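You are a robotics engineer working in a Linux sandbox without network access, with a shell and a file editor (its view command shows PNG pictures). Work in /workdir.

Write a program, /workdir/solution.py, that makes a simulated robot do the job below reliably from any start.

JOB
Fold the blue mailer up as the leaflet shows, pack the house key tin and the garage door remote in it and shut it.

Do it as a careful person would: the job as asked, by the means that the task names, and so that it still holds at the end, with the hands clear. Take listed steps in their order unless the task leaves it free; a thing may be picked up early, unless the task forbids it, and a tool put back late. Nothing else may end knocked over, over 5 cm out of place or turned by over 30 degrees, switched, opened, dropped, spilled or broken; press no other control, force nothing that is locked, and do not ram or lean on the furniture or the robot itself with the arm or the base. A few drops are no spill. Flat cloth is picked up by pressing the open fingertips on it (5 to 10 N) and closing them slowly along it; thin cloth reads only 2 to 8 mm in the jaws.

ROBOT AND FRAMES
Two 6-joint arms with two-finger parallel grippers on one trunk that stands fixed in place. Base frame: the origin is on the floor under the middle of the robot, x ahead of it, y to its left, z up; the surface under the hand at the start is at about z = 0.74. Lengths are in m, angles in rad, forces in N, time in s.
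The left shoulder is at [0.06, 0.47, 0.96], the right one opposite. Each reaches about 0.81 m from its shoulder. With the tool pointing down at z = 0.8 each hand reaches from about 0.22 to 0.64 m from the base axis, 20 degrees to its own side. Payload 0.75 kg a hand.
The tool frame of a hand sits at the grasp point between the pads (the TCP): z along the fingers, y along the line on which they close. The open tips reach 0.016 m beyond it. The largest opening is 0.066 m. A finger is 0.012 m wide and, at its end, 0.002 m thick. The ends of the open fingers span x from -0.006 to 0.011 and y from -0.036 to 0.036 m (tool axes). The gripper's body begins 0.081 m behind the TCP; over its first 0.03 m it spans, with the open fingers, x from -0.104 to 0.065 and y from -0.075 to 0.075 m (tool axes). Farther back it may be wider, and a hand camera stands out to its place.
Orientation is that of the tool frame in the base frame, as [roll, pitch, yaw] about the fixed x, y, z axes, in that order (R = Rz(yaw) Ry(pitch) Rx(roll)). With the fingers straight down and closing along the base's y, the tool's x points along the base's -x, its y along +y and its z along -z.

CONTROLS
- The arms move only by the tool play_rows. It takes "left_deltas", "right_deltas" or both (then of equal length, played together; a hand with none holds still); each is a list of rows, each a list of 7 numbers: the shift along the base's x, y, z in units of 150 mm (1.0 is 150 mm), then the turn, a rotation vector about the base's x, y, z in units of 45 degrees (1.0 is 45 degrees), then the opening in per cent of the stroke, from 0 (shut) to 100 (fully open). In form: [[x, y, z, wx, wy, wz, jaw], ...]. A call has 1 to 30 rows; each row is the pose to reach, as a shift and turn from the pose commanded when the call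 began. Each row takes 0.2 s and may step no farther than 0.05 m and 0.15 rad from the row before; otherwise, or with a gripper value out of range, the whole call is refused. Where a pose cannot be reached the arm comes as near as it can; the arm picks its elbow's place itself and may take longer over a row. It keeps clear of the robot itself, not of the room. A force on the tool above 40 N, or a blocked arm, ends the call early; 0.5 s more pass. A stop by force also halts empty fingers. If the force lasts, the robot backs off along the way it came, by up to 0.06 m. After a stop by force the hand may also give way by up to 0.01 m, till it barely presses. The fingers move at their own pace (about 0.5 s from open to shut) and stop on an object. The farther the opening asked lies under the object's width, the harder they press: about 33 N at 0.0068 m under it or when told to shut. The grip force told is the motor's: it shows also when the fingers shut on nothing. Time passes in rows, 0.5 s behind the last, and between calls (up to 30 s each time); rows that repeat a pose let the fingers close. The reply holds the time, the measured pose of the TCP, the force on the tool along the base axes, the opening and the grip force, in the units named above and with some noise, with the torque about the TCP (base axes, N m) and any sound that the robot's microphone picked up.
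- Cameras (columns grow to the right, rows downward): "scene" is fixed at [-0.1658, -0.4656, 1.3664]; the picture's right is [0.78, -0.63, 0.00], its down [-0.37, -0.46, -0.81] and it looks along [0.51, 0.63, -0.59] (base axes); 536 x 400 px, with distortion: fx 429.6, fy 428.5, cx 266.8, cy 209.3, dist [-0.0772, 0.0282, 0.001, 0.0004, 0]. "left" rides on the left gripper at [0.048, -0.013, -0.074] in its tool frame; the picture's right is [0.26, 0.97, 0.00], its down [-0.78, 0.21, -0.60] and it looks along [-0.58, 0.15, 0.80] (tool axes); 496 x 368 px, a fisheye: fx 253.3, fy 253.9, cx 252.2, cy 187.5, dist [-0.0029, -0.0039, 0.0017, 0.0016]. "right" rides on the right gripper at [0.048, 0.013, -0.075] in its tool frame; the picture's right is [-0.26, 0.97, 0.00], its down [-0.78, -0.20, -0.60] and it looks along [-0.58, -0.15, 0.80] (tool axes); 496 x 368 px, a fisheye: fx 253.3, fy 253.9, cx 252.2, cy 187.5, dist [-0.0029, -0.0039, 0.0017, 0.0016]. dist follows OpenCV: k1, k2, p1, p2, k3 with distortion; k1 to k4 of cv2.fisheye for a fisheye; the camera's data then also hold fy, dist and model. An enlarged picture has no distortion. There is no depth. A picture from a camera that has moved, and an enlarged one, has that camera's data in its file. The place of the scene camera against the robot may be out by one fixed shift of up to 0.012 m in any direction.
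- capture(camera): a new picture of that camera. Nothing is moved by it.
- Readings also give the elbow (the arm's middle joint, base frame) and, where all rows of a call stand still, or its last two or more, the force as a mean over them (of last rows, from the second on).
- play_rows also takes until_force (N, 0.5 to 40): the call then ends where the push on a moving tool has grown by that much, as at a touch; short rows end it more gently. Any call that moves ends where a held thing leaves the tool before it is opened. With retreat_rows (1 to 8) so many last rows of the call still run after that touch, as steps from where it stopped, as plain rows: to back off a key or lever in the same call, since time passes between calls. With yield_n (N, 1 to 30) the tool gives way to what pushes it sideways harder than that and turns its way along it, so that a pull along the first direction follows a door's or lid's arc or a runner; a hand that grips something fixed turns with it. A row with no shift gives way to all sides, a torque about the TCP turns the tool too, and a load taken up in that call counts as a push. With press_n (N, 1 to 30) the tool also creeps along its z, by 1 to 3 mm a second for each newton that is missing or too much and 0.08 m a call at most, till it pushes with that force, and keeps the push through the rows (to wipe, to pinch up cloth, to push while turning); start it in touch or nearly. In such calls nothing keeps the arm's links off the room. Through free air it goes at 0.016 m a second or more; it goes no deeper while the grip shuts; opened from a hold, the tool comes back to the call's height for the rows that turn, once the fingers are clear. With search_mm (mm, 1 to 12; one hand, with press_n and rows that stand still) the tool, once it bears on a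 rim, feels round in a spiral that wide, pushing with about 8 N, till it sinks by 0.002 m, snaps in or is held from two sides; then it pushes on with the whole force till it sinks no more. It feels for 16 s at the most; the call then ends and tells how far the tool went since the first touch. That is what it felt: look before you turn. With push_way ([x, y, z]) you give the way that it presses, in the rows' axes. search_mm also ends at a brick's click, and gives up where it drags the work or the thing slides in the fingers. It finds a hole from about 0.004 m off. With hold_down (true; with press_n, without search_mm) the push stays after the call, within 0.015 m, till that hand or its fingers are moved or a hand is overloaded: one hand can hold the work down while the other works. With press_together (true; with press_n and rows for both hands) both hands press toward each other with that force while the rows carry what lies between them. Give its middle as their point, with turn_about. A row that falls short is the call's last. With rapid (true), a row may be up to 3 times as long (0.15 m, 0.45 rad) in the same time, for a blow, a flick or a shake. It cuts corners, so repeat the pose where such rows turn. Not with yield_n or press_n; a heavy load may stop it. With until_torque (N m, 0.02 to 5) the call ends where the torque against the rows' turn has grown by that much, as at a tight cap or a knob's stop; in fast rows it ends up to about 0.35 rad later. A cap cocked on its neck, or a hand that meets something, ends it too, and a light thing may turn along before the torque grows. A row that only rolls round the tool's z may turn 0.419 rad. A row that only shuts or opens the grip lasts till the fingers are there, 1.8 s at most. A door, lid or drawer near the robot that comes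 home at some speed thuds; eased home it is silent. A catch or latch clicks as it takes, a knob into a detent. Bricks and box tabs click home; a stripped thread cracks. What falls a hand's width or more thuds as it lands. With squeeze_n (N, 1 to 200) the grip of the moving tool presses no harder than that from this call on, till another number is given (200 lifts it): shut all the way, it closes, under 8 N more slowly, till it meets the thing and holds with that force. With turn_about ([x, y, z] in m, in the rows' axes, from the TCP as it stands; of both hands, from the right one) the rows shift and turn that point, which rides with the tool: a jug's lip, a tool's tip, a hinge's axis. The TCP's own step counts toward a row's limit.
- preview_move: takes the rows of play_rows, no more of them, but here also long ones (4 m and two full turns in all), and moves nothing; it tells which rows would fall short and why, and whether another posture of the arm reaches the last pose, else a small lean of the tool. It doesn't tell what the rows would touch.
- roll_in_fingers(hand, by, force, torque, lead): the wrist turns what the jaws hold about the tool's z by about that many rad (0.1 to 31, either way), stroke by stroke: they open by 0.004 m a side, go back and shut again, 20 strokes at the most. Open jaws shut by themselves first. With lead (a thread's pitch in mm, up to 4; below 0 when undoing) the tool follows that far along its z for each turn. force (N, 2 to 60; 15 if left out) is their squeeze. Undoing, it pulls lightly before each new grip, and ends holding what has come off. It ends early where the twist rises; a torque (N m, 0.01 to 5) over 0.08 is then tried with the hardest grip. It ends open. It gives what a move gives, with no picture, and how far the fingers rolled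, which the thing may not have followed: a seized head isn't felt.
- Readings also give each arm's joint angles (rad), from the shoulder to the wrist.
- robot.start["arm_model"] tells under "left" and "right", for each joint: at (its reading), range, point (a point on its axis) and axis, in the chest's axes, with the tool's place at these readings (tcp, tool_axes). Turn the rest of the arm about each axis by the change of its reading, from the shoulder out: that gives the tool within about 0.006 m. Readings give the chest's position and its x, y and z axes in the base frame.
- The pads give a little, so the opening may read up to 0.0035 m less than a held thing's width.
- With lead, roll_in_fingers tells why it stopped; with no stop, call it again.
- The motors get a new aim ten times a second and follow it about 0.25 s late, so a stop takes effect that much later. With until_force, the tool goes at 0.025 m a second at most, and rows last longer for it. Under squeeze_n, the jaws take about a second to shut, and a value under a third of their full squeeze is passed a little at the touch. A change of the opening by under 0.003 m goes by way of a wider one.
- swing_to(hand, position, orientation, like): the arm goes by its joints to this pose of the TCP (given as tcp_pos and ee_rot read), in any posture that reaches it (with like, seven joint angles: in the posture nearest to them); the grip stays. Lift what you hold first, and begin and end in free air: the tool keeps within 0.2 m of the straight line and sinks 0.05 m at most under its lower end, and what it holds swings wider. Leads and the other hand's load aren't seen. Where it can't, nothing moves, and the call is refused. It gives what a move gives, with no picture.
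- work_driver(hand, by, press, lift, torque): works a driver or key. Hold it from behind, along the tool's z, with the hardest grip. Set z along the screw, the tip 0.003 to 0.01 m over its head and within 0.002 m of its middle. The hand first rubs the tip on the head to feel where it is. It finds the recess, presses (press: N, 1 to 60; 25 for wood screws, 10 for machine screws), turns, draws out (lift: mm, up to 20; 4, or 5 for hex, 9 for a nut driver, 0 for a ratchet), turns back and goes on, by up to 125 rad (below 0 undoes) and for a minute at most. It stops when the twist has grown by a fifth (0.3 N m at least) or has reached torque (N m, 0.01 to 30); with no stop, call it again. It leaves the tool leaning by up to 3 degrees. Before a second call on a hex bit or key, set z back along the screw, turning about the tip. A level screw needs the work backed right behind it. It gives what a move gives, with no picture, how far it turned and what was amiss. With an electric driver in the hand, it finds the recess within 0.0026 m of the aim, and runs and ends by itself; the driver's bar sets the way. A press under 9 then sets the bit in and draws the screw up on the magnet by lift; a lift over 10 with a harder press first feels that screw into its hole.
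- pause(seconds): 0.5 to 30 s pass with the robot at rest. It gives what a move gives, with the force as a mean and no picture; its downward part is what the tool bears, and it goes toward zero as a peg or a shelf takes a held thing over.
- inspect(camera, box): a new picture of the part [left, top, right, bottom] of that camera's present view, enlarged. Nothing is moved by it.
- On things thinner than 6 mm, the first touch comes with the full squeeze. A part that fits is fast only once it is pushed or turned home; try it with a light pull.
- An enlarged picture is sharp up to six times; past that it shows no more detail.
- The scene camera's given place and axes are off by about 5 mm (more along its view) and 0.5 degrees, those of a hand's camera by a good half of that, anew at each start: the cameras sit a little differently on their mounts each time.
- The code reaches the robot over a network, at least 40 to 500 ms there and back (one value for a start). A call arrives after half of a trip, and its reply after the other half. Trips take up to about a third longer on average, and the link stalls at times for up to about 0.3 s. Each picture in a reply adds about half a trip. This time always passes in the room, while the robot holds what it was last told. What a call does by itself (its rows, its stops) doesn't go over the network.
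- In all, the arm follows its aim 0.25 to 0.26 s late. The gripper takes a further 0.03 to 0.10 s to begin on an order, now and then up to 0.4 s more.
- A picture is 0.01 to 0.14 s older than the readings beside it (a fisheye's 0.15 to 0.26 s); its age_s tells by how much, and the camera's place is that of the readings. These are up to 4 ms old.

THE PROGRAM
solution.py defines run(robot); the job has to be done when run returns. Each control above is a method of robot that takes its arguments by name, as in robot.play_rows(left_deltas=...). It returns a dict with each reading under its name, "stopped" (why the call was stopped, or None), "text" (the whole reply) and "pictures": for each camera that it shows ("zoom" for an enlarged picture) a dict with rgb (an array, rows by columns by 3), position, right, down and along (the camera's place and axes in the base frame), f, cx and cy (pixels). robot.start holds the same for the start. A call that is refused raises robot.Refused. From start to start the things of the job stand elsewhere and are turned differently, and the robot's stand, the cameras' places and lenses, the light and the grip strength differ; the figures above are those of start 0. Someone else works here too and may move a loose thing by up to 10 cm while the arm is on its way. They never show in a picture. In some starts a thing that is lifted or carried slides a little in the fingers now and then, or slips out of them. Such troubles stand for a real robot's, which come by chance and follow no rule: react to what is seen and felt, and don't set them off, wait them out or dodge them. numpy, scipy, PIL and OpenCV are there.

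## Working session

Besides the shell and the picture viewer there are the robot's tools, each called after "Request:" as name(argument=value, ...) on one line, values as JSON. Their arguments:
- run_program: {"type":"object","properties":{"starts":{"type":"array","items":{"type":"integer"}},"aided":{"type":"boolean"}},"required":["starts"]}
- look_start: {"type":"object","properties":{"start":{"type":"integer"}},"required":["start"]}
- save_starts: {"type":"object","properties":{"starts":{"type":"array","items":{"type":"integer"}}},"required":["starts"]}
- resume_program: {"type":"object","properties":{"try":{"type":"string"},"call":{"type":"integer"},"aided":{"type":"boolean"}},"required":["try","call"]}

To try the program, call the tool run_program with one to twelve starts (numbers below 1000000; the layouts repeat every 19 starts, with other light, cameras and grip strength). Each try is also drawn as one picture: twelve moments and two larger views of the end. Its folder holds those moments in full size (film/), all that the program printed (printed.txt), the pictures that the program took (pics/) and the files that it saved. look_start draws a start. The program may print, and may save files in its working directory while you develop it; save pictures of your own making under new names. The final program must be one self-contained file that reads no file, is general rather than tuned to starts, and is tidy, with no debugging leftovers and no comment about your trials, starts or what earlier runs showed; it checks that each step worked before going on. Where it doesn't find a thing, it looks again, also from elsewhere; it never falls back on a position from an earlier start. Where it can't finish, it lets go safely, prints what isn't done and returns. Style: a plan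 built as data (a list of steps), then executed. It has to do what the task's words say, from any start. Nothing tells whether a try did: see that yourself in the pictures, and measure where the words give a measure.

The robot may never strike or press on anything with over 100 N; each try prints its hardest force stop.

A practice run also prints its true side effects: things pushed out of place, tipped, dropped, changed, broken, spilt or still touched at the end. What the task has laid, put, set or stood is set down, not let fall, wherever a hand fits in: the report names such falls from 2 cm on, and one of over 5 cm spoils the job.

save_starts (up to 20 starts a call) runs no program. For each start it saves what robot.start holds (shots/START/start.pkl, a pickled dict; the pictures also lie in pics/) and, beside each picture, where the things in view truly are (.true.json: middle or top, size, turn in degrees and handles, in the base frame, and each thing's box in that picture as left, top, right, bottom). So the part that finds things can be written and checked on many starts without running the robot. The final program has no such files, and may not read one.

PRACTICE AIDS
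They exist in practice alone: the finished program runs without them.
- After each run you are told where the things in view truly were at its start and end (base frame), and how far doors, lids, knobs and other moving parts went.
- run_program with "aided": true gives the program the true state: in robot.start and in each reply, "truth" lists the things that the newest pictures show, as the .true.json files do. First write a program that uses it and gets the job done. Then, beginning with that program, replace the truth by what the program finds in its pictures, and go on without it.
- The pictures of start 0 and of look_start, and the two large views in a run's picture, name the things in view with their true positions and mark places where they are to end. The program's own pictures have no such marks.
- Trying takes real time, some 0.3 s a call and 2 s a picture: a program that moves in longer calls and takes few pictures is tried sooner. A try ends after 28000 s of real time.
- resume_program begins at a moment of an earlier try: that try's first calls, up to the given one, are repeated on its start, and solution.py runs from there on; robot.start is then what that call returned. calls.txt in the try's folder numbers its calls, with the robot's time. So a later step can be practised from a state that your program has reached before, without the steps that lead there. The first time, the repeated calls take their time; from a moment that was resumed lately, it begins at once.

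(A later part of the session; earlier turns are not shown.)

Request:
run_program(starts=[69,70,71,72,73,74,75,76,77,78,79,80])

```text
start 69: the program ran to its end; ended at 834 s after 458 calls; force stops 0; side effects: none; picture: runs/074_start69/film.png
truly, at the start (base frame, m): blue mailer middle [0.37, 0.03, 0.741], turned -69.0 degrees; house key tin middle [0.396, 0.36, 0.748], turned -164.0 degrees; blue mailer inside top [0.374, 0.032, 0.743], turned -69.0 degrees; garage door remote middle [0.355, -0.279, 0.748], turned 49.0 degrees; blue mailer left inner wall middle [0.306, 0.195, 0.741], turned to -0.0 degrees (shut 90.0, open 0.0); blue mailer left wall top middle [0.318, 0.165, 0.741], turned to -0.0 degrees (shut 90.0, open 0.0); blue mailer left back ear middle [0.403, 0.15, 0.741], turned to 0.0 degrees (shut 90.0, open 0.0); blue mailer left outer wall middle [0.329, 0.135, 0.741], turned to -0.0 degrees (shut 90.0, open 0.0); blue mailer left lid wing middle [0.475, 0.171, 0.741], turned to 0.0 degrees (shut 90.0, open 0.0); blue mailer left front ear middle [0.265, 0.097, 0.741], turned to -0.0 degrees (shut 90.0, open 0.0); blue mailer back wall middle [0.441, 0.057, 0.741], turned to -0.0 degrees (shut 90.0, open 0.0); blue mailer right front ear middle [0.337, -0.09, 0.741], turned to -0.0 degrees (shut 90.0, open 0.0); blue mailer lid middle [0.509, 0.084, 0.741], turned to -0.0 degrees (shut 90.0, open 0.0); blue mailer right outer wall middle [0.411, -0.075, 0.741], turned to -0.0 degrees (shut 90.0, open 0.0); blue mailer right wall top middle [0.422, -0.105, 0.741], turned to -0.0 degrees (shut 90.0, open 0.0); blue mailer right inner wall middle [0.434, -0.134, 0.741], turned to -0.0 degrees (shut 90.0, open 0.0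)
truly, at the end (base frame, m): blue mailer middle [0.397, 0.014, 0.741], turned -96.0 degrees; house key tin middle [0.394, 0.019, 0.751], turned 85.0 degrees; blue mailer inside top [0.401, 0.014, 0.743], turned -96.0 degrees; garage door remote middle [0.396, 0.013, 0.767], turned 86.0 degrees; blue mailer right wall top middle [0.388, -0.066, 0.8], turned to 88.4 degrees (shut 90.0, open 0.0); blue mailer right front ear middle [0.362, -0.063, 0.769], turned to 89.4 degrees (shut 90.0, open 0.0); blue mailer right outer wall middle [0.388, -0.069, 0.771], turned to 89.5 degrees (shut 90.0, open 0.0); blue mailer right inner wall middle [0.389, -0.062, 0.772], turned to 90.8 degrees (shut 90.0, open 0.0); blue mailer left wall top middle [0.405, 0.094, 0.8], turned to 88.5 degrees (shut 90.0, open 0.0); blue mailer right lid wing middle [0.393, -0.053, 0.777], turned to 103.2 degrees (shut 90.0, open 0.0); blue mailer right back ear middle [0.415, -0.068, 0.769], turned to 89.4 degrees (shut 90.0, open 0.0); blue mailer left outer wall middle [0.406, 0.097, 0.771], turned to 89.5 degrees (shut 90.0, open 0.0); blue mailer left inner wall middle [0.405, 0.09, 0.772], turned to 90.8 degrees (shut 90.0, open 0.0); blue mailer left lid wing middle [0.407, 0.081, 0.777], turned to 103.3 degrees (shut 90.0, open 0.0); blue mailer left front ear middle [0.379, 0.097, 0.769], turned to 89.4 degrees (shut 90.0, open 0.0); blue mailer lid middle [0.399, 0.014, 0.797], turned to 93.3 degrees (shut 90.0, open 0.0)
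truly, parts that move: blue mailer left inner wall turns from 90 (shut) to 0 (open) degrees: -0 at the start, -0 to 110.2 on the way, 90.8 at the end; blue mailer left wall top turns from 90 (shut) to 0 (open) degrees: -0 at the start, -0 to 90.2 on the way, 88.5 at the end; blue mailer left back ear turns from 90 (shut) to 0 (open) degrees: 0 at the start, -40.9 to 172 on the way, 89.4 at the end; blue mailer left outer wall turns from 90 (shut) to 0 (open) degrees: -0 at the start, -0 to 90.5 on the way, 89.5 at the end; blue mailer left lid wing turns from 90 (shut) to 0 (open) degrees: 0 at the start, -7.4 to 172 on the way, 103.3 at the end; blue mailer left front ear turns from 90 (shut) to 0 (open) degrees: -0 at the start, -70.4 to 152.2 on the way, 89.4 at the end; blue mailer back wall turns from 90 (shut) to 0 (open) degrees: -0 at the start, -0.3 to 151.9 on the way, 89.7 at the end; blue mailer right front ear turns from 90 (shut) to 0 (open) degrees: -0 at the start, -86.1 to 150 on the way, 89.4 at the end
Could not fold the left back ear in: the left back ear has not stayed in

start 70: the program ran to its end; ended at 992 s after 500 calls; force stops 0; side effects: none; picture: runs/074_start70/film.png
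truly, at the start (base frame, m): blue mailer middle [0.433, 0.089, 0.742], turned -54.0 degrees; house key tin middle [0.436, 0.322, 0.748], turned 135.0 degrees; blue mailer inside top [0.437, 0.091, 0.743], turned -54.0 degrees; garage door remote middle [0.429, -0.267, 0.748], turned -106.0 degrees; blue mailer front wall middle [0.373, 0.044, 0.742], turned to -0.0 degrees (shut 90.0, open 0.0); blue mailer left back ear middle [0.434, 0.213, 0.742], turned to 0.0 degrees (shut 90.0, open 0.0); blue mailer left wall top middle [0.347, 0.205, 0.742], turned to -0.0 degrees (shut 90.0, open 0.0); blue mailer left inner wall middle [0.329, 0.231, 0.742], turned to -0.0 degrees (shut 90.0, open 0.0); blue mailer left outer wall middle [0.367, 0.179, 0.742], turned to -0.0 degrees (shut 90.0, open 0.0); blue mailer right front ear middle [0.433, -0.036, 0.742], turned to -0.0 degrees (shut 90.0, open 0.0); blue mailer left lid wing middle [0.498, 0.252, 0.742], turned to -0.0 degrees (shut 90.0, open 0.0); blue mailer left front ear middle [0.315, 0.125, 0.742], turned to -0.0 degrees (shut 90.0, open 0.0); blue mailer back wall middle [0.494, 0.134, 0.742], turned to -0.0 degrees (shut 90.0, open 0.0); blue mailer right outer wall middle [0.5, -0.002, 0.742], turned to -0.0 degrees (shut 90.0, open 0.0); blue mailer lid middle [0.554, 0.177, 0.742], turned to -0.0 degrees (shut 90.0, open 0.0); blue mailer right wall top middle [0.519, -0.028, 0.742], turned to -0.0 degrees (shut 90.0, open 0.0)
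truly, at the end (base frame, m): blue mailer middle [0.403, 0.013, 0.741], turned -95.0 degrees; house key tin middle [0.401, 0.017, 0.751], turned 85.0 degrees; blue mailer inside top [0.407, 0.013, 0.743], turned -95.0 degrees; garage door remote middle [0.402, 0.008, 0.767], turned -96.0 degrees; blue mailer right wall top middle [0.396, -0.067, 0.8], turned to 81.2 degrees (shut 90.0, open 0.0); blue mailer right front ear middle [0.369, -0.064, 0.769], turned to 89.4 degrees (shut 90.0, open 0.0); blue mailer right outer wall middle [0.396, -0.07, 0.771], turned to 89.6 degrees (shut 90.0, open 0.0); blue mailer right inner wall middle [0.396, -0.063, 0.772], turned to 98.0 degrees (shut 90.0, open 0.0); blue mailer left wall top middle [0.41, 0.093, 0.8], turned to 84.6 degrees (shut 90.0, open 0.0); blue mailer right lid wing middle [0.399, -0.054, 0.777], turned to 103.2 degrees (shut 90.0, open 0.0); blue mailer left outer wall middle [0.41, 0.096, 0.771], turned to 89.5 degrees (shut 90.0, open 0.0); blue mailer left inner wall middle [0.41, 0.089, 0.772], turned to 94.7 degrees (shut 90.0, open 0.0); blue mailer left front ear middle [0.383, 0.095, 0.769], turned to 89.4 degrees (shut 90.0, open 0.0); blue mailer left lid wing middle [0.411, 0.08, 0.777], turned to 103.3 degrees (shut 90.0, open 0.0); blue mailer lid middle [0.404, 0.013, 0.797], turned to 91.9 degrees (shut 90.0, open 0.0); blue mailer front wall middle [0.356, 0.017, 0.77], turned to 89.4 degrees (shut 90.0, open 0.0)
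truly, parts that move: blue mailer front wall turns from 90 (shut) to 0 (open) degrees: -0 at the start, -0.1 to 152.7 on the way, 89.4 at the end; blue mailer left back ear turns from 90 (shut) to 0 (open) degrees: 0 at the start, -32.7 to 172 on the way, 89.4 at the end; blue mailer left wall top turns from 90 (shut) to 0 (open) degrees: -0 at the start, -0 to 87.2 on the way, 84.6 at the end; blue mailer left inner wall turns from 90 (shut) to 0 (open) degrees: -0 at the start, -0 to 110.2 on the way, 94.7 at the end; blue mailer left outer wall turns from 90 (shut) to 0 (open) degrees: -0 at the start, -2.3 to 90.5 on the way, 89.5 at the end; blue mailer right front ear turns from 90 (shut) to 0 (open) degrees: -0 at the start, -49.8 to 152.1 on the way, 89.4 at the end; blue mailer left lid wing turns from 90 (shut) to 0 (open) degrees: -0 at the start, -12.9 to 172 on the way, 103.3 at the end; blue mailer left front ear turns from 90 (shut) to 0 (open) degrees: -0 at the start, -88.3 to 152.7 on the way, 89.4 at the end
Could not fold the left back ear in: the left back ear has not stayed in

start 71: the program ran to its end; ended at 792 s after 436 calls; force stops 0; side effects: none; picture: runs/074_start71/film.png
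truly, at the start (base frame, m): blue mailer middle [0.412, 0.165, 0.742], turned -74.0 degrees; house key tin middle [0.389, 0.427, 0.748], turned 95.0 degrees; blue mailer inside top [0.416, 0.167, 0.743], turned -74.0 degrees; garage door remote middle [0.373, -0.275, 0.748], turned -129.0 degrees; blue mailer left inner wall middle [0.364, 0.335, 0.742], turned to -0.0 degrees (shut 90.0, open 0.0); blue mailer left wall top middle [0.372, 0.305, 0.742], turned to -0.0 degrees (shut 90.0, open 0.0); blue mailer left outer wall middle [0.381, 0.274, 0.742], turned to -0.0 degrees (shut 90.0, open 0.0); blue mailer left front ear middle [0.313, 0.242, 0.742], turned to -0.0 degrees (shut 90.0, open 0.0); blue mailer left back ear middle [0.456, 0.282, 0.742], turned to 0.0 degrees (shut 90.0, open 0.0); blue mailer right front ear middle [0.368, 0.049, 0.742], turned to -0.0 degrees (shut 90.0, open 0.0); blue mailer front wall middle [0.339, 0.145, 0.742], turned to -0.0 degrees (shut 90.0, open 0.0); blue mailer right wall top middle [0.451, 0.026, 0.742], turned to -0.0 degrees (shut 90.0, open 0.0); blue mailer right outer wall middle [0.442, 0.057, 0.742], turned to -0.0 degrees (shut 90.0, open 0.0); blue mailer right inner wall middle [0.46, -0.004, 0.742], turned to -0.0 degrees (shut 90.0, open 0.0); blue mailer back wall middle [0.485, 0.186, 0.742], turned to -0.0 degrees (shut 90.0, open 0.0); blue mailer left lid wing middle [0.53, 0.295, 0.742], turned to -0.0 degrees (shut 90.0, open 0.0)
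truly, at the end (base frame, m): blue mailer middle [0.388, 0.013, 0.741], turned -99.0 degrees; house key tin middle [0.385, 0.016, 0.751], turned 81.0 degrees; blue mailer inside top [0.392, 0.013, 0.743], turned -99.0 degrees; garage door remote middle [0.381, 0.014, 0.767], turned -99.0 degrees; blue mailer right wall top middle [0.375, -0.066, 0.8], turned to 90.1 degrees (shut 90.0, open 0.0); blue mailer right front ear middle [0.349, -0.061, 0.769], turned to 89.4 degrees (shut 90.0, open 0.0); blue mailer right outer wall middle [0.375, -0.069, 0.771], turned to 89.5 degrees (shut 90.0, open 0.0); blue mailer right inner wall middle [0.376, -0.062, 0.771], turned to 89.2 degrees (shut 90.0, open 0.0); blue mailer right lid wing middle [0.379, -0.053, 0.777], turned to 103.2 degrees (shut 90.0, open 0.0); blue mailer left wall top middle [0.401, 0.093, 0.8], turned to 90.0 degrees (shut 90.0, open 0.0); blue mailer right back ear middle [0.401, -0.07, 0.768], turned to 89.4 degrees (shut 90.0, open 0.0); blue mailer left outer wall middle [0.402, 0.096, 0.771], turned to 89.5 degrees (shut 90.0, open 0.0); blue mailer left inner wall middle [0.401, 0.089, 0.771], turned to 89.3 degrees (shut 90.0, open 0.0); blue mailer left front ear middle [0.375, 0.097, 0.769], turned to 89.4 degrees (shut 90.0, open 0.0); blue mailer left lid wing middle [0.401, 0.079, 0.777], turned to 103.3 degrees (shut 90.0, open 0.0); blue mailer lid middle [0.389, 0.013, 0.797], turned to 91.6 degrees (shut 90.0, open 0.0)
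truly, parts that move: blue mailer left inner wall turns from 90 (shut) to 0 (open) degrees: -0 at the start, -0 to 111.7 on the way, 89.3 at the end; blue mailer left wall top turns from 90 (shut) to 0 (open) degrees: -0 at the start, -0 to 93.2 on the way, 90 at the end; blue mailer left outer wall turns from 90 (shut) to 0 (open) degrees: -0 at the start, -2.1 to 90.5 on the way, 89.5 at the end; blue mailer left front ear turns from 90 (shut) to 0 (open) degrees: -0 at the start, -88.2 to 147.4 on the way, 89.4 at the end; blue mailer left back ear turns from 90 (shut) to 0 (open) degrees: 0 at the start, -52.7 to 172 on the way, 89.4 at the end; blue mailer right front ear turns from 90 (shut) to 0 (open) degrees: -0 at the start, -48.2 to 151.5 on the way, 89.4 at the end; blue mailer front wall turns from 90 (shut) to 0 (open) degrees: -0 at the start, -1.2 to 152.3 on the way, 89.1 at the end; blue mailer right wall top turns from 90 (shut) to 0 (open) degrees: -0 at the start, -0.1 to 92.3 on the way, 90.1 at the end

start 72: the program ran to its end; ended at 851 s after 438 calls; force stops 0; side effects: none; picture: runs/074_start72/film.png
truly, at the start (base frame, m): blue mailer middle [0.392, 0.038, 0.741], turned -72.0 degrees; house key tin middle [0.394, 0.426, 0.748], turned -29.0 degrees; blue mailer inside top [0.396, 0.039, 0.743], turned -72.0 degrees; garage door remote middle [0.449, -0.241, 0.748], turned -80.0 degrees; blue mailer right front ear middle [0.353, -0.08, 0.741], turned to -0.0 degrees (shut 90.0, open 0.0); blue mailer right outer wall middle [0.428, -0.069, 0.741], turned to -0.0 degrees (shut 90.0, open 0.0); blue mailer right wall top middle [0.438, -0.099, 0.741], turned to -0.0 degrees (shut 90.0, open 0.0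); blue mailer front wall middle [0.321, 0.014, 0.741], turned to 0.0 degrees (shut 90.0, open 0.0); blue mailer right inner wall middle [0.448, -0.129, 0.741], turned to -0.0 degrees (shut 90.0, open 0.0); blue mailer right back ear middle [0.494, -0.034, 0.741], turned to 0.0 degrees (shut 90.0, open 0.0); blue mailer back wall middle [0.464, 0.062, 0.741], turned to -0.0 degrees (shut 90.0, open 0.0); blue mailer left front ear middle [0.29, 0.109, 0.741], turned to -0.0 degrees (shut 90.0, open 0.0); blue mailer left inner wall middle [0.336, 0.205, 0.741], turned to -0.0 degrees (shut 90.0, open 0.0); blue mailer left outer wall middle [0.357, 0.145, 0.741], turned to -0.0 degrees (shut 90.0, open 0.0); blue mailer left wall top middle [0.346, 0.175, 0.741], turned to -0.0 degrees (shut 90.0, open 0.0); blue mailer left back ear middle [0.431, 0.156, 0.741], turned to 0.0 degrees (shut 90.0, open 0.0)
truly, at the end (base frame, m): blue mailer middle [0.398, 0.009, 0.741], turned -100.0 degrees; house key tin middle [0.397, 0.013, 0.751], turned -98.0 degrees; blue mailer inside top [0.401, 0.008, 0.743], turned -100.0 degrees; garage door remote middle [0.395, 0.009, 0.767], turned -99.0 degrees; blue mailer right wall top middle [0.384, -0.07, 0.799], turned to 90.8 degrees (shut 90.0, open 0.0); blue mailer right front ear middle [0.357, -0.066, 0.769], turned to 89.4 degrees (shut 90.0, open 0.0); blue mailer right outer wall middle [0.383, -0.074, 0.771], turned to 89.5 degrees (shut 90.0, open 0.0); blue mailer right inner wall middle [0.384, -0.066, 0.771], turned to 88.5 degrees (shut 90.0, open 0.0); blue mailer right lid wing middle [0.388, -0.058, 0.777], turned to 103.2 degrees (shut 90.0, open 0.0); blue mailer left wall top middle [0.411, 0.088, 0.799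], turned to 91.0 degrees (shut 90.0, open 0.0); blue mailer right back ear middle [0.409, -0.075, 0.768], turned to 89.4 degrees (shut 90.0, open 0.0); blue mailer left outer wall middle [0.412, 0.091, 0.771], turned to 89.5 degrees (shut 90.0, open 0.0); blue mailer left inner wall middle [0.411, 0.084, 0.771], turned to 88.3 degrees (shut 90.0, open 0.0); blue mailer left front ear middle [0.385, 0.092, 0.769], turned to 89.4 degrees (shut 90.0, open 0.0); blue mailer left lid wing middle [0.411, 0.075, 0.777], turned to 103.3 degrees (shut 90.0, open 0.0); blue mailer lid middle [0.398, 0.009, 0.797], turned to 91.7 degrees (shut 90.0, open 0.0)
truly, parts that move: blue mailer right front ear turns from 90 (shut) to 0 (open) degrees: -0 at the start, -60.4 to 149.6 on the way, 89.4 at the end; blue mailer right outer wall turns from 90 (shut) to 0 (open) degrees: -0 at the start, -0 to 90.6 on the way, 89.5 at the end; blue mailer right wall top turns from 90 (shut) to 0 (open) degrees: -0 at the start, -0 to 93 on the way, 90.8 at the end; blue mailer front wall turns from 90 (shut) to 0 (open) degrees: 0 at the start, -1.3 to 155.9 on the way, 89.1 at the end; blue mailer right inner wall turns from 90 (shut) to 0 (open) degrees: -0 at the start, -0 to 112.2 on the way, 88.5 at the end; blue mailer right back ear turns from 90 (shut) to 0 (open) degrees: 0 at the start, -60.6 to 172 on the way, 89.4 at the end; blue mailer back wall turns from 90 (shut) to 0 (open) degrees: -0 at the start, -0.2 to 157.8 on the way, 91.3 at the end; blue mailer left front ear turns from 90 (shut) to 0 (open) degrees: -0 at the start, -88.3 to 149.3 on the way, 89.4 at the end

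start 73: the program ran to its end; ended at 966 s after 463 calls; force stops 0; side effects: none; picture: runs/074_start73/film.png
truly, at the start (base frame, m): blue mailer middle [0.407, 0.115, 0.742], turned -139.0 degrees; house key tin middle [0.452, 0.313, 0.748], turned -60.0 degrees; blue mailer inside top [0.409, 0.112, 0.743], turned -139.0 degrees; garage door remote middle [0.322, -0.259, 0.748], turned -159.0 degrees; blue mailer left front ear middle [0.433, 0.237, 0.742], turned to -0.0 degrees (shut 90.0, open 0.0); blue mailer front wall middle [0.357, 0.172, 0.742], turned to -0.0 degrees (shut 90.0, open 0.0); blue mailer left outer wall middle [0.491, 0.189, 0.742], turned to -0.0 degrees (shut 90.0, open 0.0); blue mailer left wall top middle [0.516, 0.211, 0.742], turned to -0.0 degrees (shut 90.0, open 0.0); blue mailer left inner wall middle [0.539, 0.231, 0.742], turned to -0.0 degrees (shut 90.0, open 0.0); blue mailer right inner wall middle [0.274, -0.001, 0.742], turned to -0.0 degrees (shut 90.0, open 0.0); blue mailer right wall top middle [0.298, 0.02, 0.742], turned to -0.0 degrees (shut 90.0, open 0.0); blue mailer right back ear middle [0.38, -0.006, 0.742], turned to -0.0 degrees (shut 90.0, open 0.0); blue mailer right outer wall middle [0.322, 0.041, 0.742], turned to -0.0 degrees (shut 90.0, open 0.0); blue mailer right lid wing middle [0.435, -0.058, 0.742], turned to -0.0 degrees (shut 90.0, open 0.0); blue mailer left back ear middle [0.531, 0.126, 0.742], turned to 0.0 degrees (shut 90.0, open 0.0); blue mailer right front ear middle [0.283, 0.105, 0.742], turned to -0.0 degrees (shut 90.0, open 0.0)
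truly, at the end (base frame, m): blue mailer middle [0.396, 0.018, 0.741], turned -98.0 degrees; house key tin middle [0.395, 0.02, 0.751], turned -97.0 degrees; blue mailer inside top [0.4, 0.017, 0.743], turned -98.0 degrees; garage door remote middle [0.39, 0.015, 0.767], turned -98.0 degrees; blue mailer right wall top middle [0.385, -0.062, 0.8], turned to 86.0 degrees (shut 90.0, open 0.0); blue mailer right front ear middle [0.358, -0.058, 0.769], turned to 89.4 degrees (shut 90.0, open 0.0); blue mailer right outer wall middle [0.384, -0.065, 0.771], turned to 89.5 degrees (shut 90.0, open 0.0); blue mailer right inner wall middle [0.385, -0.058, 0.772], turned to 93.3 degrees (shut 90.0, open 0.0); blue mailer right lid wing middle [0.389, -0.049, 0.777], turned to 103.2 degrees (shut 90.0, open 0.0); blue mailer left wall top middle [0.407, 0.097, 0.8], turned to 89.0 degrees (shut 90.0, open 0.0); blue mailer right back ear middle [0.411, -0.065, 0.769], turned to 89.4 degrees (shut 90.0, open 0.0); blue mailer left outer wall middle [0.408, 0.101, 0.771], turned to 89.5 degrees (shut 90.0, open 0.0); blue mailer left inner wall middle [0.407, 0.093, 0.771], turned to 90.2 degrees (shut 90.0, open 0.0); blue mailer left front ear middle [0.381, 0.101, 0.769], turned to 89.4 degrees (shut 90.0, open 0.0); blue mailer left lid wing middle [0.408, 0.084, 0.777], turned to 103.3 degrees (shut 90.0, open 0.0); blue mailer lid middle [0.397, 0.018, 0.797], turned to 92.2 degrees (shut 90.0, open 0.0)
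truly, parts that move: blue mailer left front ear turns from 90 (shut) to 0 (open) degrees: -0 at the start, -91.6 to 152 on the way, 89.4 at the end; blue mailer front wall turns from 90 (shut) to 0 (open) degrees: -0 at the start, -0.8 to 158.3 on the way, 89.7 at the end; blue mailer left outer wall turns from 90 (shut) to 0 (open) degrees: -0 at the start, -3.3 to 90.5 on the way, 89.5 at the end; blue mailer left wall top turns from 90 (shut) to 0 (open) degrees: -0 at the start, -0 to 89.3 on the way, 89 at the end; blue mailer left inner wall turns from 90 (shut) to 0 (open) degrees: -0 at the start, -0 to 110.5 on the way, 90.2 at the end; blue mailer right inner wall turns from 90 (shut) to 0 (open) degrees: -0 at the start, -0 to 109.3 on the way, 93.3 at the end; blue mailer right wall top turns from 90 (shut) to 0 (open) degrees: -0 at the start, -0.3 to 88.2 on the way, 86 at the end; blue mailer right back ear turns from 90 (shut) to 0 (open) degrees: -0 at the start, -49.7 to 172 on the way, 89.4 at the end

start 74: the program ran to its end; ended at 770 s after 419 calls; force stops 0; side effects: none; picture: runs/074_start74/film.png
truly, at the start (base frame, m): blue mailer middle [0.387, 0.031, 0.741], turned -63.0 degrees; house key tin middle [0.507, 0.363, 0.748], turned -81.0 degrees; blue mailer inside top [0.391, 0.032, 0.743], turned -63.0 degrees; garage door remote middle [0.356, -0.316, 0.748], turned 147.0 degrees; blue mailer right front ear middle [0.368, -0.092, 0.741], turned to -0.0 degrees (shut 90.0, open 0.0); blue mailer front wall middle [0.321, -0.004, 0.741], turned to 0.0 degrees (shut 90.0, open 0.0); blue mailer right outer wall middle [0.439, -0.069, 0.741], turned to -0.0 degrees (shut 90.0, open 0.0); blue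 mailer right wall top middle [0.454, -0.098, 0.741], turned to -0.0 degrees (shut 90.0, open 0.0); blue mailer right inner wall middle [0.468, -0.126, 0.741], turned to -0.0 degrees (shut 90.0, open 0.0); blue mailer left inner wall middle [0.306, 0.187, 0.741], turned to -0.0 degrees (shut 90.0, open 0.0); blue mailer left wall top middle [0.321, 0.159, 0.741], turned to -0.0 degrees (shut 90.0, open 0.0); blue mailer left back ear middle [0.407, 0.153, 0.741], turned to 0.0 degrees (shut 90.0, open 0.0); blue mailer left outer wall middle [0.336, 0.131, 0.741], turned to -0.0 degrees (shut 90.0, open 0.0); blue mailer right back ear middle [0.499, -0.024, 0.741], turned to 0.0 degrees (shut 90.0, open 0.0); blue mailer left lid wing middle [0.477, 0.182, 0.741], turned to 0.0 degrees (shut 90.0, open 0.0); blue mailer left front ear middle [0.276, 0.085, 0.741], turned to -0.0 degrees (shut 90.0, open 0.0)
truly, at the end (base frame, m): blue mailer middle [0.386, 0.021, 0.741], turned -99.0 degrees; house key tin middle [0.392, 0.025, 0.751], turned -98.0 degrees; blue mailer inside top [0.389, 0.02, 0.743], turned -99.0 degrees; garage door remote middle [0.39, 0.019, 0.767], turned -99.0 degrees; blue mailer right wall top middle [0.373, -0.058, 0.8], turned to 78.4 degrees (shut 90.0, open 0.0); blue mailer right front ear middle [0.346, -0.054, 0.769], turned to 89.4 degrees (shut 90.0, open 0.0); blue mailer right outer wall middle [0.372, -0.061, 0.771], turned to 89.6 degrees (shut 90.0, open 0.0); blue mailer right inner wall middle [0.373, -0.054, 0.773], turned to 100.8 degrees (shut 90.0, open 0.0); blue mailer right lid wing middle [0.377, -0.046, 0.777], turned to 103.2 degrees (shut 90.0, open 0.0); blue mailer left wall top middle [0.398, 0.1, 0.8],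 turned to 81.3 degrees (shut 90.0, open 0.0); blue mailer right back ear middle [0.398, -0.062, 0.769], turned to 89.4 degrees (shut 90.0, open 0.0); blue mailer left outer wall middle [0.399, 0.103, 0.771], turned to 89.6 degrees (shut 90.0, open 0.0); blue mailer left inner wall middle [0.398, 0.096, 0.772], turned to 97.9 degrees (shut 90.0, open 0.0); blue mailer left front ear middle [0.372, 0.104, 0.769], turned to 89.4 degrees (shut 90.0, open 0.0); blue mailer left back ear middle [0.424, 0.096, 0.769], turned to 89.4 degrees (shut 90.0, open 0.0); blue mailer left lid wing middle [0.398, 0.087, 0.777], turned to 103.3 degrees (shut 90.0, open 0.0)
truly, parts that move: blue mailer right front ear turns from 90 (shut) to 0 (open) degrees: -0 at the start, -53.3 to 152.2 on the way, 89.4 at the end; blue mailer front wall turns from 90 (shut) to 0 (open) degrees: 0 at the start, -1 to 153.7 on the way, 89.2 at the end; blue mailer right outer wall turns from 90 (shut) to 0 (open) degrees: -0 at the start, -0 to 90.5 on the way, 89.6 at the end; blue mailer right wall top turns from 90 (shut) to 0 (open) degrees: -0 at the start, -0 to 85.2 on the way, 78.4 at the end; blue mailer right inner wall turns from 90 (shut) to 0 (open) degrees: -0 at the start, -0 to 112.3 on the way, 100.8 at the end; blue mailer left inner wall turns from 90 (shut) to 0 (open) degrees: -0 at the start, -0 to 112.1 on the way, 97.9 at the end; blue mailer left wall top turns from 90 (shut) to 0 (open) degrees: -0 at the start, -0 to 85.5 on the way, 81.3 at the end; blue mailer left back ear turns from 90 (shut) to 0 (open) degrees: 0 at the start, -36.3 to 172 on the way, 89.4 at the end

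start 75: the program ran to its end; ended at 870 s after 435 calls; force stops 0; side effects: none; picture: runs/074_start75/film.png
truly, at the start (base frame, m): blue mailer middle [0.418, 0.03, 0.741], turned -66.0 degrees; house key tin middle [0.368, 0.341, 0.748], turned 126.0 degrees; blue mailer inside top [0.422, 0.031, 0.743], turned -66.0 degrees; garage door remote middle [0.382, -0.226, 0.748], turned 14.0 degrees; blue mailer right front ear middle [0.392, -0.092, 0.741], turned to -0.0 degrees (shut 90.0, open 0.0); blue mailer right wall top middle [0.478, -0.102, 0.741], turned to -0.0 degrees (shut 90.0, open 0.0); blue mailer right inner wall middle [0.491, -0.131, 0.741], turned to -0.0 degrees (shut 90.0, open 0.0); blue mailer right outer wall middle [0.465, -0.073, 0.741], turned to -0.0 degrees (shut 90.0, open 0.0); blue mailer front wall middle [0.35, -0.001, 0.741], turned to 0.0 degrees (shut 90.0, open 0.0); blue mailer right back ear middle [0.527, -0.031, 0.741], turned to 0.0 degrees (shut 90.0, open 0.0); blue mailer left inner wall middle [0.345, 0.19, 0.741], turned to -0.0 degrees (shut 90.0, open 0.0); blue mailer left wall top middle [0.358, 0.162, 0.741], turned to -0.0 degrees (shut 90.0, open 0.0); blue mailer left outer wall middle [0.372, 0.132, 0.741], turned to -0.0 degrees (shut 90.0, open 0.0); blue mailer left back ear middle [0.444, 0.151, 0.741], turned to 0.0 degrees (shut 90.0, open 0.0); blue mailer back wall middle [0.487, 0.061, 0.741], turned to -0.0 degrees (shut 90.0, open 0.0); blue mailer left front ear middle [0.31, 0.09, 0.741], turned to -0.0 degrees (shut 90.0, open 0.0)
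truly, at the end (base frame, m): blue mailer middle [0.389, 0.011, 0.741], turned -97.0 degrees; house key tin middle [0.388, 0.015, 0.751], turned 82.0 degrees; blue mailer inside top [0.393, 0.01, 0.743], turned -97.0 degrees; garage door remote middle [0.392, 0.01, 0.767], turned 81.0 degrees; blue mailer right wall top middle [0.379, -0.069, 0.8], turned to 82.0 degrees (shut 90.0, open 0.0); blue mailer right front ear middle [0.352, -0.065, 0.769], turned to 89.4 degrees (shut 90.0, open 0.0); blue mailer right outer wall middle [0.378, -0.072, 0.771], turned to 89.6 degrees (shut 90.0, open 0.0); blue mailer right inner wall middle [0.379, -0.065, 0.772], turned to 97.2 degrees (shut 90.0, open 0.0); blue mailer right lid wing middle [0.382, -0.056, 0.777], turned to 103.2 degrees (shut 90.0, open 0.0); blue mailer left wall top middle [0.399, 0.09, 0.8], turned to 84.2 degrees (shut 90.0, open 0.0); blue mailer right back ear middle [0.404, -0.072, 0.768], turned to 89.4 degrees (shut 90.0, open 0.0); blue mailer left outer wall middle [0.4, 0.094, 0.771], turned to 89.5 degrees (shut 90.0, open 0.0); blue mailer left inner wall middle [0.399, 0.087, 0.772], turned to 95.1 degrees (shut 90.0, open 0.0); blue mailer left lid wing middle [0.399, 0.077, 0.777], turned to 103.2 degrees (shut 90.0, open 0.0); blue mailer lid middle [0.389, 0.011, 0.797], turned to 91.7 degrees (shut 90.0, open 0.0); blue mailer front wall middle [0.343, 0.017, 0.77], turned to 89.2 degrees (shut 90.0, open 0.0)
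truly, parts that move: blue mailer right front ear turns from 90 (shut) to 0 (open) degrees: -0 at the start, -91.7 to 149.2 on the way, 89.4 at the end; blue mailer right wall top turns from 90 (shut) to 0 (open) degrees: -0 at the start, -0 to 86.3 on the way, 82 at the end; blue mailer right inner wall turns from 90 (shut) to 0 (open) degrees: -0 at the start, -0 to 109.4 on the way, 97.2 at the end; blue mailer right outer wall turns from 90 (shut) to 0 (open) degrees: -0 at the start, -2.1 to 90.5 on the way, 89.6 at the end; blue mailer front wall turns from 90 (shut) to 0 (open) degrees: 0 at the start, -0.1 to 157.8 on the way, 89.2 at the end; blue mailer right back ear turns from 90 (shut) to 0 (open) degrees: 0 at the start, -31.4 to 172 on the way, 89.4 at the end; blue mailer left inner wall turns from 90 (shut) to 0 (open) degrees: -0 at the start, -0 to 110 on the way, 95.1 at the end; blue mailer left wall top turns from 90 (shut) to 0 (open) degrees: -0 at the start, -0 to 87.7 on the way, 84.2 at the end

start 76: the program ran to its end; ended at 808 s after 477 calls; force stops 0; side effects: none; picture: runs/074_start76/film.png
truly, at the start (base frame, m): blue mailer middle [0.341, 0.083, 0.741], turned -110.0 degrees; house key tin middle [0.436, 0.399, 0.748], turned -69.0 degrees; blue mailer inside top [0.345, 0.081, 0.743], turned -110.0 degrees; garage door remote middle [0.293, -0.23, 0.748], turned 130.0 degrees; blue mailer right back ear middle [0.377, -0.036, 0.741], turned to 0.0 degrees (shut 90.0, open 0.0); blue mailer right outer wall middle [0.303, -0.024, 0.741], turned to -0.0 degrees (shut 90.0, open 0.0); blue mailer right wall top middle [0.293, -0.054, 0.741], turned to -0.0 degrees (shut 90.0, open 0.0);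 blue mailer right inner wall middle [0.282, -0.084, 0.741], turned to -0.0 degrees (shut 90.0, open 0.0); blue mailer right lid wing middle [0.45, -0.055, 0.741], turned to 0.0 degrees (shut 90.0, open 0.0); blue mailer right front ear middle [0.238, 0.013, 0.741], turned to -0.0 degrees (shut 90.0, open 0.0); blue mailer back wall middle [0.412, 0.057, 0.741], turned to -0.0 degrees (shut 90.0, open 0.0); blue mailer left inner wall middle [0.4, 0.249, 0.741], turned to -0.0 degrees (shut 90.0, open 0.0); blue mailer left wall top middle [0.39, 0.219, 0.741], turned to -0.0 degrees (shut 90.0, open 0.0); blue mailer lid middle [0.482, 0.032, 0.741], turned to -0.0 degrees (shut 90.0, open 0.0); blue mailer left outer wall middle [0.379, 0.189, 0.741], turned to -0.0 degrees (shut 90.0, open 0.0); blue mailer front wall middle [0.27, 0.108, 0.741], turned to 0.0 degrees (shut 90.0, open 0.0)
truly, at the end (base frame, m): blue mailer middle [0.366, -0.005, 0.741], turned -99.0 degrees; house key tin middle [0.366, -0.001, 0.751], turned -98.0 degrees; blue mailer inside top [0.37, -0.006, 0.743], turned -99.0 degrees; garage door remote middle [0.365, -0.01, 0.767], turned 78.0 degrees; blue mailer right lid wing middle [0.414, -0.105, 0.844], turned to 23.4 degrees (shut 90.0, open 0.0); blue mailer left lid wing middle [0.446, 0.076, 0.842], turned to 8.5 degrees (shut 90.0, open 0.0); blue mailer tuck flap middle [0.461, -0.02, 0.906], turned to -0.0 degrees (shut 90.0, open 0.0); blue mailer left wall top middle [0.378, 0.074, 0.8], turned to 88.1 degrees (shut 90.0, open 0.0); blue mailer lid middle [0.435, -0.016, 0.841], turned to -13.6 degrees (shut 90.0, open 0.0); blue mailer right wall top middle [0.354, -0.084, 0.8], turned to 87.5 degrees (shut 90.0, open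 0.0); blue mailer left back ear middle [0.408, 0.07, 0.771], turned to 89.3 degrees (shut 90.0, open 0.0); blue mailer left outer wall middle [0.378, 0.078, 0.771], turned to 89.5 degrees (shut 90.0, open 0.0); blue mailer left inner wall middle [0.377, 0.07, 0.772], turned to 91.2 degrees (shut 90.0, open 0.0); blue mailer left front ear middle [0.351, 0.078, 0.769], turned to 89.4 degrees (shut 90.0, open 0.0); blue mailer right back ear middle [0.384, -0.089, 0.771], turned to 89.3 degrees (shut 90.0, open 0.0); blue mailer right outer wall middle [0.353, -0.088, 0.771], turned to 89.5 degrees (shut 90.0, open 0.0)
truly, parts that move: blue mailer right back ear turns from 90 (shut) to 0 (open) degrees: 0 at the start, -31.7 to 172 on the way, 89.3 at the end; blue mailer right outer wall turns from 90 (shut) to 0 (open) degrees: -0 at the start, -1.4 to 90.5 on the way, 89.5 at the end; blue mailer right wall top turns from 90 (shut) to 0 (open) degrees: -0 at the start, -0.3 to 88.8 on the way, 87.5 at the end; blue mailer right inner wall turns from 90 (shut) to 0 (open) degrees: -0 at the start, -0 to 111.2 on the way, 91.8 at the end; blue mailer right lid wing turns from 90 (shut) to 0 (open) degrees: 0 at the start, -4 to 122.1 on the way, 23.4 at the end; blue mailer right front ear turns from 90 (shut) to 0 (open) degrees: -0 at the start, -93.3 to 148.9 on the way, 89.4 at the end; blue mailer back wall turns from 90 (shut) to 0 (open) degrees: -0 at the start, -0.5 to 150.1 on the way, 82.2 at the end; blue mailer left inner wall turns from 90 (shut) to 0 (open) degrees: -0 at the start, -0 to 111 on the way, 91.2 at the end
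Could not fold the wings in: the right wing is not clamped on the lid
Could not fold the wings in: the right wing is not clamped on the lid
Could not fold the wings in: the right wing is not clamped on the lid
Not done: fold the wings in; tuck the flap in; shut the lid; square the front wall

start 77: the program ran to its end; ended at 769 s after 420 calls; force stops 0; side effects: none; picture: runs/074_start77/film.png
truly, at the start (base frame, m): blue mailer middle [0.414, 0.057, 0.742], turned -152.0 degrees; house key tin middle [0.474, 0.298, 0.748], turned 161.0 degrees; blue mailer inside top [0.416, 0.053, 0.743], turned -152.0 degrees; garage door remote middle [0.366, -0.28, 0.748], turned -37.0 degrees; blue mailer front wall middle [0.379, 0.123, 0.742], turned to -0.0 degrees (shut 90.0, open 0.0); blue mailer right front ear middle [0.291, 0.075, 0.742], turned to -0.0 degrees (shut 90.0, open 0.0); blue mailer left front ear middle [0.468, 0.169, 0.742], turned to -0.0 degrees (shut 90.0, open 0.0); blue mailer right outer wall middle [0.315, 0.004, 0.742], turned to -0.1 degrees (shut 90.0, open 0.0); blue mailer right wall top middle [0.286, -0.011, 0.742], turned to -0.0 degrees (shut 90.0, open 0.0); blue mailer right inner wall middle [0.258, -0.026, 0.742], turned to -0.0 degrees (shut 90.0, open 0.0); blue mailer right back ear middle [0.36, -0.055, 0.742], turned to -0.0 degrees (shut 90.0, open 0.0); blue mailer left outer wall middle [0.513, 0.109, 0.742], turned to -0.0 degrees (shut 90.0, open 0.0); blue mailer back wall middle [0.449, -0.01, 0.742], turned to -0.1 degrees (shut 90.0, open 0.0); blue mailer right lid wing middle [0.402, -0.118, 0.742], turned to -0.0 degrees (shut 90.0, open 0.0); blue mailer left wall top middle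 [0.542, 0.125, 0.742], turned to -0.0 degrees (shut 90.0, open 0.0); blue mailer left back ear middle [0.537, 0.038, 0.742], turned to 0.0 degrees (shut 90.0, open 0.0)
truly, at the end (base frame, m): blue mailer middle [0.4, 0.009, 0.741], turned -98.0 degrees; house key tin middle [0.396, 0.01, 0.751], turned 83.0 degrees; blue mailer inside top [0.404, 0.008, 0.743], turned -98.0 degrees; garage door remote middle [0.396, 0.005, 0.767], turned 82.0 degrees; blue mailer right wall top middle [0.388, -0.071, 0.799], turned to 91.3 degrees (shut 90.0, open 0.0); blue mailer right front ear middle [0.362, -0.067, 0.769], turned to 89.4 degrees (shut 90.0, open 0.0); blue mailer right outer wall middle [0.388, -0.074, 0.771], turned to 89.5 degrees (shut 90.0, open 0.0); blue mailer right inner wall middle [0.389, -0.067, 0.771], turned to 88.0 degrees (shut 90.0, open 0.0); blue mailer right lid wing middle [0.392, -0.058, 0.777], turned to 103.2 degrees (shut 90.0, open 0.0); blue mailer left wall top middle [0.411, 0.088, 0.799], turned to 91.2 degrees (shut 90.0, open 0.0); blue mailer right back ear middle [0.414, -0.074, 0.768], turned to 89.4 degrees (shut 90.0, open 0.0); blue mailer left outer wall middle [0.412, 0.091, 0.771], turned to 89.5 degrees (shut 90.0, open 0.0); blue mailer left inner wall middle [0.411, 0.084, 0.771], turned to 88.1 degrees (shut 90.0, open 0.0); blue mailer left front ear middle [0.384, 0.092, 0.769], turned to 89.4 degrees (shut 90.0, open 0.0); blue mailer left lid wing middle [0.411, 0.075, 0.777], turned to 103.3 degrees (shut 90.0, open 0.0); blue mailer lid middle [0.4, 0.009, 0.797], turned to 91.6 degrees (shut 90.0, open 0.0)
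truly, parts that move: blue mailer front wall turns from 90 (shut) to 0 (open) degrees: -0 at the start, -0.9 to 156.1 on the way, 89.1 at the end; blue mailer right front ear turns from 90 (shut) to 0 (open) degrees: -0 at the start, -61.4 to 149.9 on the way, 89.4 at the end; blue mailer left front ear turns from 90 (shut) to 0 (open) degrees: -0 at the start, -88.3 to 148.5 on the way, 89.4 at the end; blue mailer right outer wall turns from 90 (shut) to 0 (open) degrees: -0.1 at the start, -0.1 to 90.5 on the way, 89.5 at the end; blue mailer right wall top turns from 90 (shut) to 0 (open) degrees: -0 at the start, -0 to 96.2 on the way, 91.3 at the end; blue mailer right inner wall turns from 90 (shut) to 0 (open) degrees: -0 at the start, -0 to 109 on the way, 88 at the end; blue mailer right back ear turns from 90 (shut) to 0 (open) degrees: -0 at the start, -47.5 to 172 on the way, 89.4 at the end; blue mailer left outer wall turns from 90 (shut) to 0 (open) degrees: -0 at the start, -1.2 to 90.5 on the way, 89.5 at the end

start 78: the program ran to its end; ended at 853 s after 432 calls; force stops 0; side effects: none; picture: runs/074_start78/film.png
truly, at the start (base frame, m): blue mailer middle [0.394, 0.107, 0.741], turned -54.0 degrees; house key tin middle [0.391, 0.442, 0.748], turned -40.0 degrees; blue mailer inside top [0.397, 0.109, 0.743], turned -54.0 degrees; garage door remote middle [0.477, -0.296, 0.748], turned 120.0 degrees; blue mailer left back ear middle [0.395, 0.231, 0.741], turned to 0.0 degrees (shut 90.0, open 0.0); blue mailer left outer wall middle [0.328, 0.198, 0.741], turned to -0.0 degrees (shut 90.0, open 0.0); blue mailer left wall top middle [0.309, 0.224, 0.741], turned to -0.0 degrees (shut 90.0, open 0.0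); blue mailer left inner wall middle [0.29, 0.25, 0.741], turned to -0.0 degrees (shut 90.0, open 0.0); blue mailer left lid wing middle [0.46, 0.27, 0.741], turned to 0.0 degrees (shut 90.0, open 0.0); blue mailer left front ear middle [0.275, 0.144, 0.741], turned to -0.0 degrees (shut 90.0, open 0.0); blue mailer back wall middle [0.455, 0.151, 0.741], turned to -0.0 degrees (shut 90.0, open 0.0); blue mailer lid middle [0.515, 0.195, 0.741], turned to -0.0 degrees (shut 90.0, open 0.0); blue mailer front wall middle [0.333, 0.063, 0.741], turned to 0.0 degrees (shut 90.0, open 0.0); blue mailer right front ear middle [0.392, -0.017, 0.741], turned to -0.0 degrees (shut 90.0, open 0.0); blue mailer tuck flap middle [0.571, 0.236, 0.741], turned to -0.0 degrees (shut 90.0, open 0.0); blue mailer right back ear middle [0.512, 0.069, 0.741], turned to 0.0 degrees (shut 90.0, open 0.0)
truly, at the end (base frame, m): blue mailer middle [0.399, 0.018, 0.741], turned -100.0 degrees; house key tin middle [0.4, 0.021, 0.751], turned -98.0 degrees; blue mailer inside top [0.403, 0.017, 0.743], turned -100.0 degrees; garage door remote middle [0.399, 0.016, 0.767], turned -98.0 degrees; blue mailer right wall top middle [0.386, -0.061, 0.8], turned to 87.5 degrees (shut 90.0, open 0.0); blue mailer right front ear middle [0.36, -0.057, 0.769], turned to 89.4 degrees (shut 90.0, open 0.0); blue mailer right outer wall middle [0.385, -0.065, 0.771], turned to 89.5 degrees (shut 90.0, open 0.0); blue mailer right inner wall middle [0.386, -0.057, 0.772], turned to 91.8 degrees (shut 90.0, open 0.0); blue mailer right lid wing middle [0.39, -0.049, 0.777], turned to 103.2 degrees (shut 90.0, open 0.0); blue mailer left wall top middle [0.413, 0.097, 0.8], turned to 90.1 degrees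 (shut 90.0, open 0.0); blue mailer right back ear middle [0.411, -0.065, 0.769], turned to 89.4 degrees (shut 90.0, open 0.0); blue mailer left outer wall middle [0.413, 0.1, 0.771], turned to 89.5 degrees (shut 90.0, open 0.0); blue mailer left inner wall middle [0.412, 0.093, 0.771], turned to 89.2 degrees (shut 90.0, open 0.0); blue mailer left front ear middle [0.386, 0.101, 0.769], turned to 89.4 degrees (shut 90.0, open 0.0); blue mailer left lid wing middle [0.412, 0.084, 0.777], turned to 103.2 degrees (shut 90.0, open 0.0); blue mailer lid middle [0.4, 0.018, 0.797], turned to 91.9 degrees (shut 90.0, open 0.0)
truly, parts that move: blue mailer left back ear turns from 90 (shut) to 0 (open) degrees: 0 at the start, -47.8 to 172 on the way, 89.4 at the end; blue mailer left outer wall turns from 90 (shut) to 0 (open) degrees: -0 at the start, -1.3 to 90.5 on the way, 89.5 at the end; blue mailer left wall top turns from 90 (shut) to 0 (open) degrees: -0 at the start, -0 to 90.4 on the way, 90.1 at the end; blue mailer left inner wall turns from 90 (shut) to 0 (open) degrees: -0 at the start, -0 to 111.2 on the way, 89.2 at the end; blue mailer left lid wing turns from 90 (shut) to 0 (open) degrees: 0 at the start, -8.5 to 172 on the way, 103.2 at the end; blue mailer left front ear turns from 90 (shut) to 0 (open) degrees: -0 at the start, -92.2 to 145.2 on the way, 89.4 at the end; blue mailer back wall turns from 90 (shut) to 0 (open) degrees: -0 at the start, -0.2 to 153.8 on the way, 91.1 at the end; blue mailer lid turns from 90 (shut) to 0 (open) degrees: -0 at the start, -106.2 to 95.6 on the way, 91.9 at the end

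start 79: the program ran to its end; ended at 996 s after 435 calls; force stops 0; side effects: none; picture: runs/074_start79/film.png
truly, at the start (base frame, m): blue mailer middle [0.362, 0.052, 0.741], turned -116.0 degrees; house key tin middle [0.369, 0.321, 0.748], turned -155.0 degrees; blue mailer inside top [0.366, 0.05, 0.743], turned -116.0 degrees; garage door remote middle [0.376, -0.262, 0.748], turned 91.0 degrees; blue mailer right wall top middle [0.298, -0.078, 0.741], turned to -0.0 degrees (shut 90.0, open 0.0); blue mailer right inner wall middle [0.284, -0.106, 0.741], turned to -0.0 degrees (shut 90.0, open 0.0); blue mailer right outer wall middle [0.313, -0.049, 0.741], turned to -0.0 degrees (shut 90.0, open 0.0); blue mailer right front ear middle [0.252, -0.005, 0.741], turned to -0.0 degrees (shut 90.0, open 0.0); blue mailer right back ear middle [0.384, -0.07, 0.741], turned to 0.0 degrees (shut 90.0, open 0.0); blue mailer left front ear middle [0.34, 0.174, 0.741], turned to -0.0 degrees (shut 90.0, open 0.0); blue mailer front wall middle [0.295, 0.085, 0.741], turned to 0.0 degrees (shut 90.0, open 0.0); blue mailer left outer wall middle [0.412, 0.153, 0.741], turned to -0.0 degrees (shut 90.0, open 0.0); blue mailer left wall top middle [0.426, 0.182, 0.741], turned to -0.0 degrees (shut 90.0, open 0.0); blue mailer left inner wall middle [0.44, 0.21, 0.741], turned to -0.0 degrees (shut 90.0, open 0.0); blue mailer right lid wing middle [0.455, -0.097, 0.741], turned to 0.0 degrees (shut 90.0, open 0.0); blue mailer back wall middle [0.43, 0.018, 0.741], turned to -0.0 degrees (shut 90.0, open 0.0)
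truly, at the end (base frame, m): blue mailer middle [0.393, 0.017, 0.741], turned -96.0 degrees; house key tin middle [0.391, 0.018, 0.751], turned 82.0 degrees; blue mailer inside top [0.397, 0.016, 0.743], turned -96.0 degrees; garage door remote middle [0.389, 0.014, 0.767], turned 84.0 degrees; blue mailer right wall top middle [0.385, -0.063, 0.8], turned to 88.3 degrees (shut 90.0, open 0.0); blue mailer right front ear middle [0.358, -0.06, 0.769], turned to 89.4 degrees (shut 90.0, open 0.0); blue mailer right outer wall middle [0.385, -0.066, 0.771], turned to 89.5 degrees (shut 90.0, open 0.0); blue mailer left wall top middle [0.402, 0.097, 0.8], turned to 89.2 degrees (shut 90.0, open 0.0); blue mailer right inner wall middle [0.385, -0.059, 0.772], turned to 91.0 degrees (shut 90.0, open 0.0); blue mailer right lid wing middle [0.388, -0.05, 0.777], turned to 103.2 degrees (shut 90.0, open 0.0); blue mailer right back ear middle [0.411, -0.065, 0.768], turned to 89.4 degrees (shut 90.0, open 0.0); blue mailer left outer wall middle [0.402, 0.1, 0.771], turned to 89.5 degrees (shut 90.0, open 0.0); blue mailer left inner wall middle [0.401, 0.093, 0.771], turned to 90.1 degrees (shut 90.0, open 0.0); blue mailer left front ear middle [0.375, 0.099, 0.769], turned to 89.4 degrees (shut 90.0, open 0.0); blue mailer left lid wing middle [0.402, 0.084, 0.777], turned to 103.3 degrees (shut 90.0, open 0.0); blue mailer lid middle [0.394, 0.017, 0.797], turned to 91.6 degrees (shut 90.0, open 0.0)
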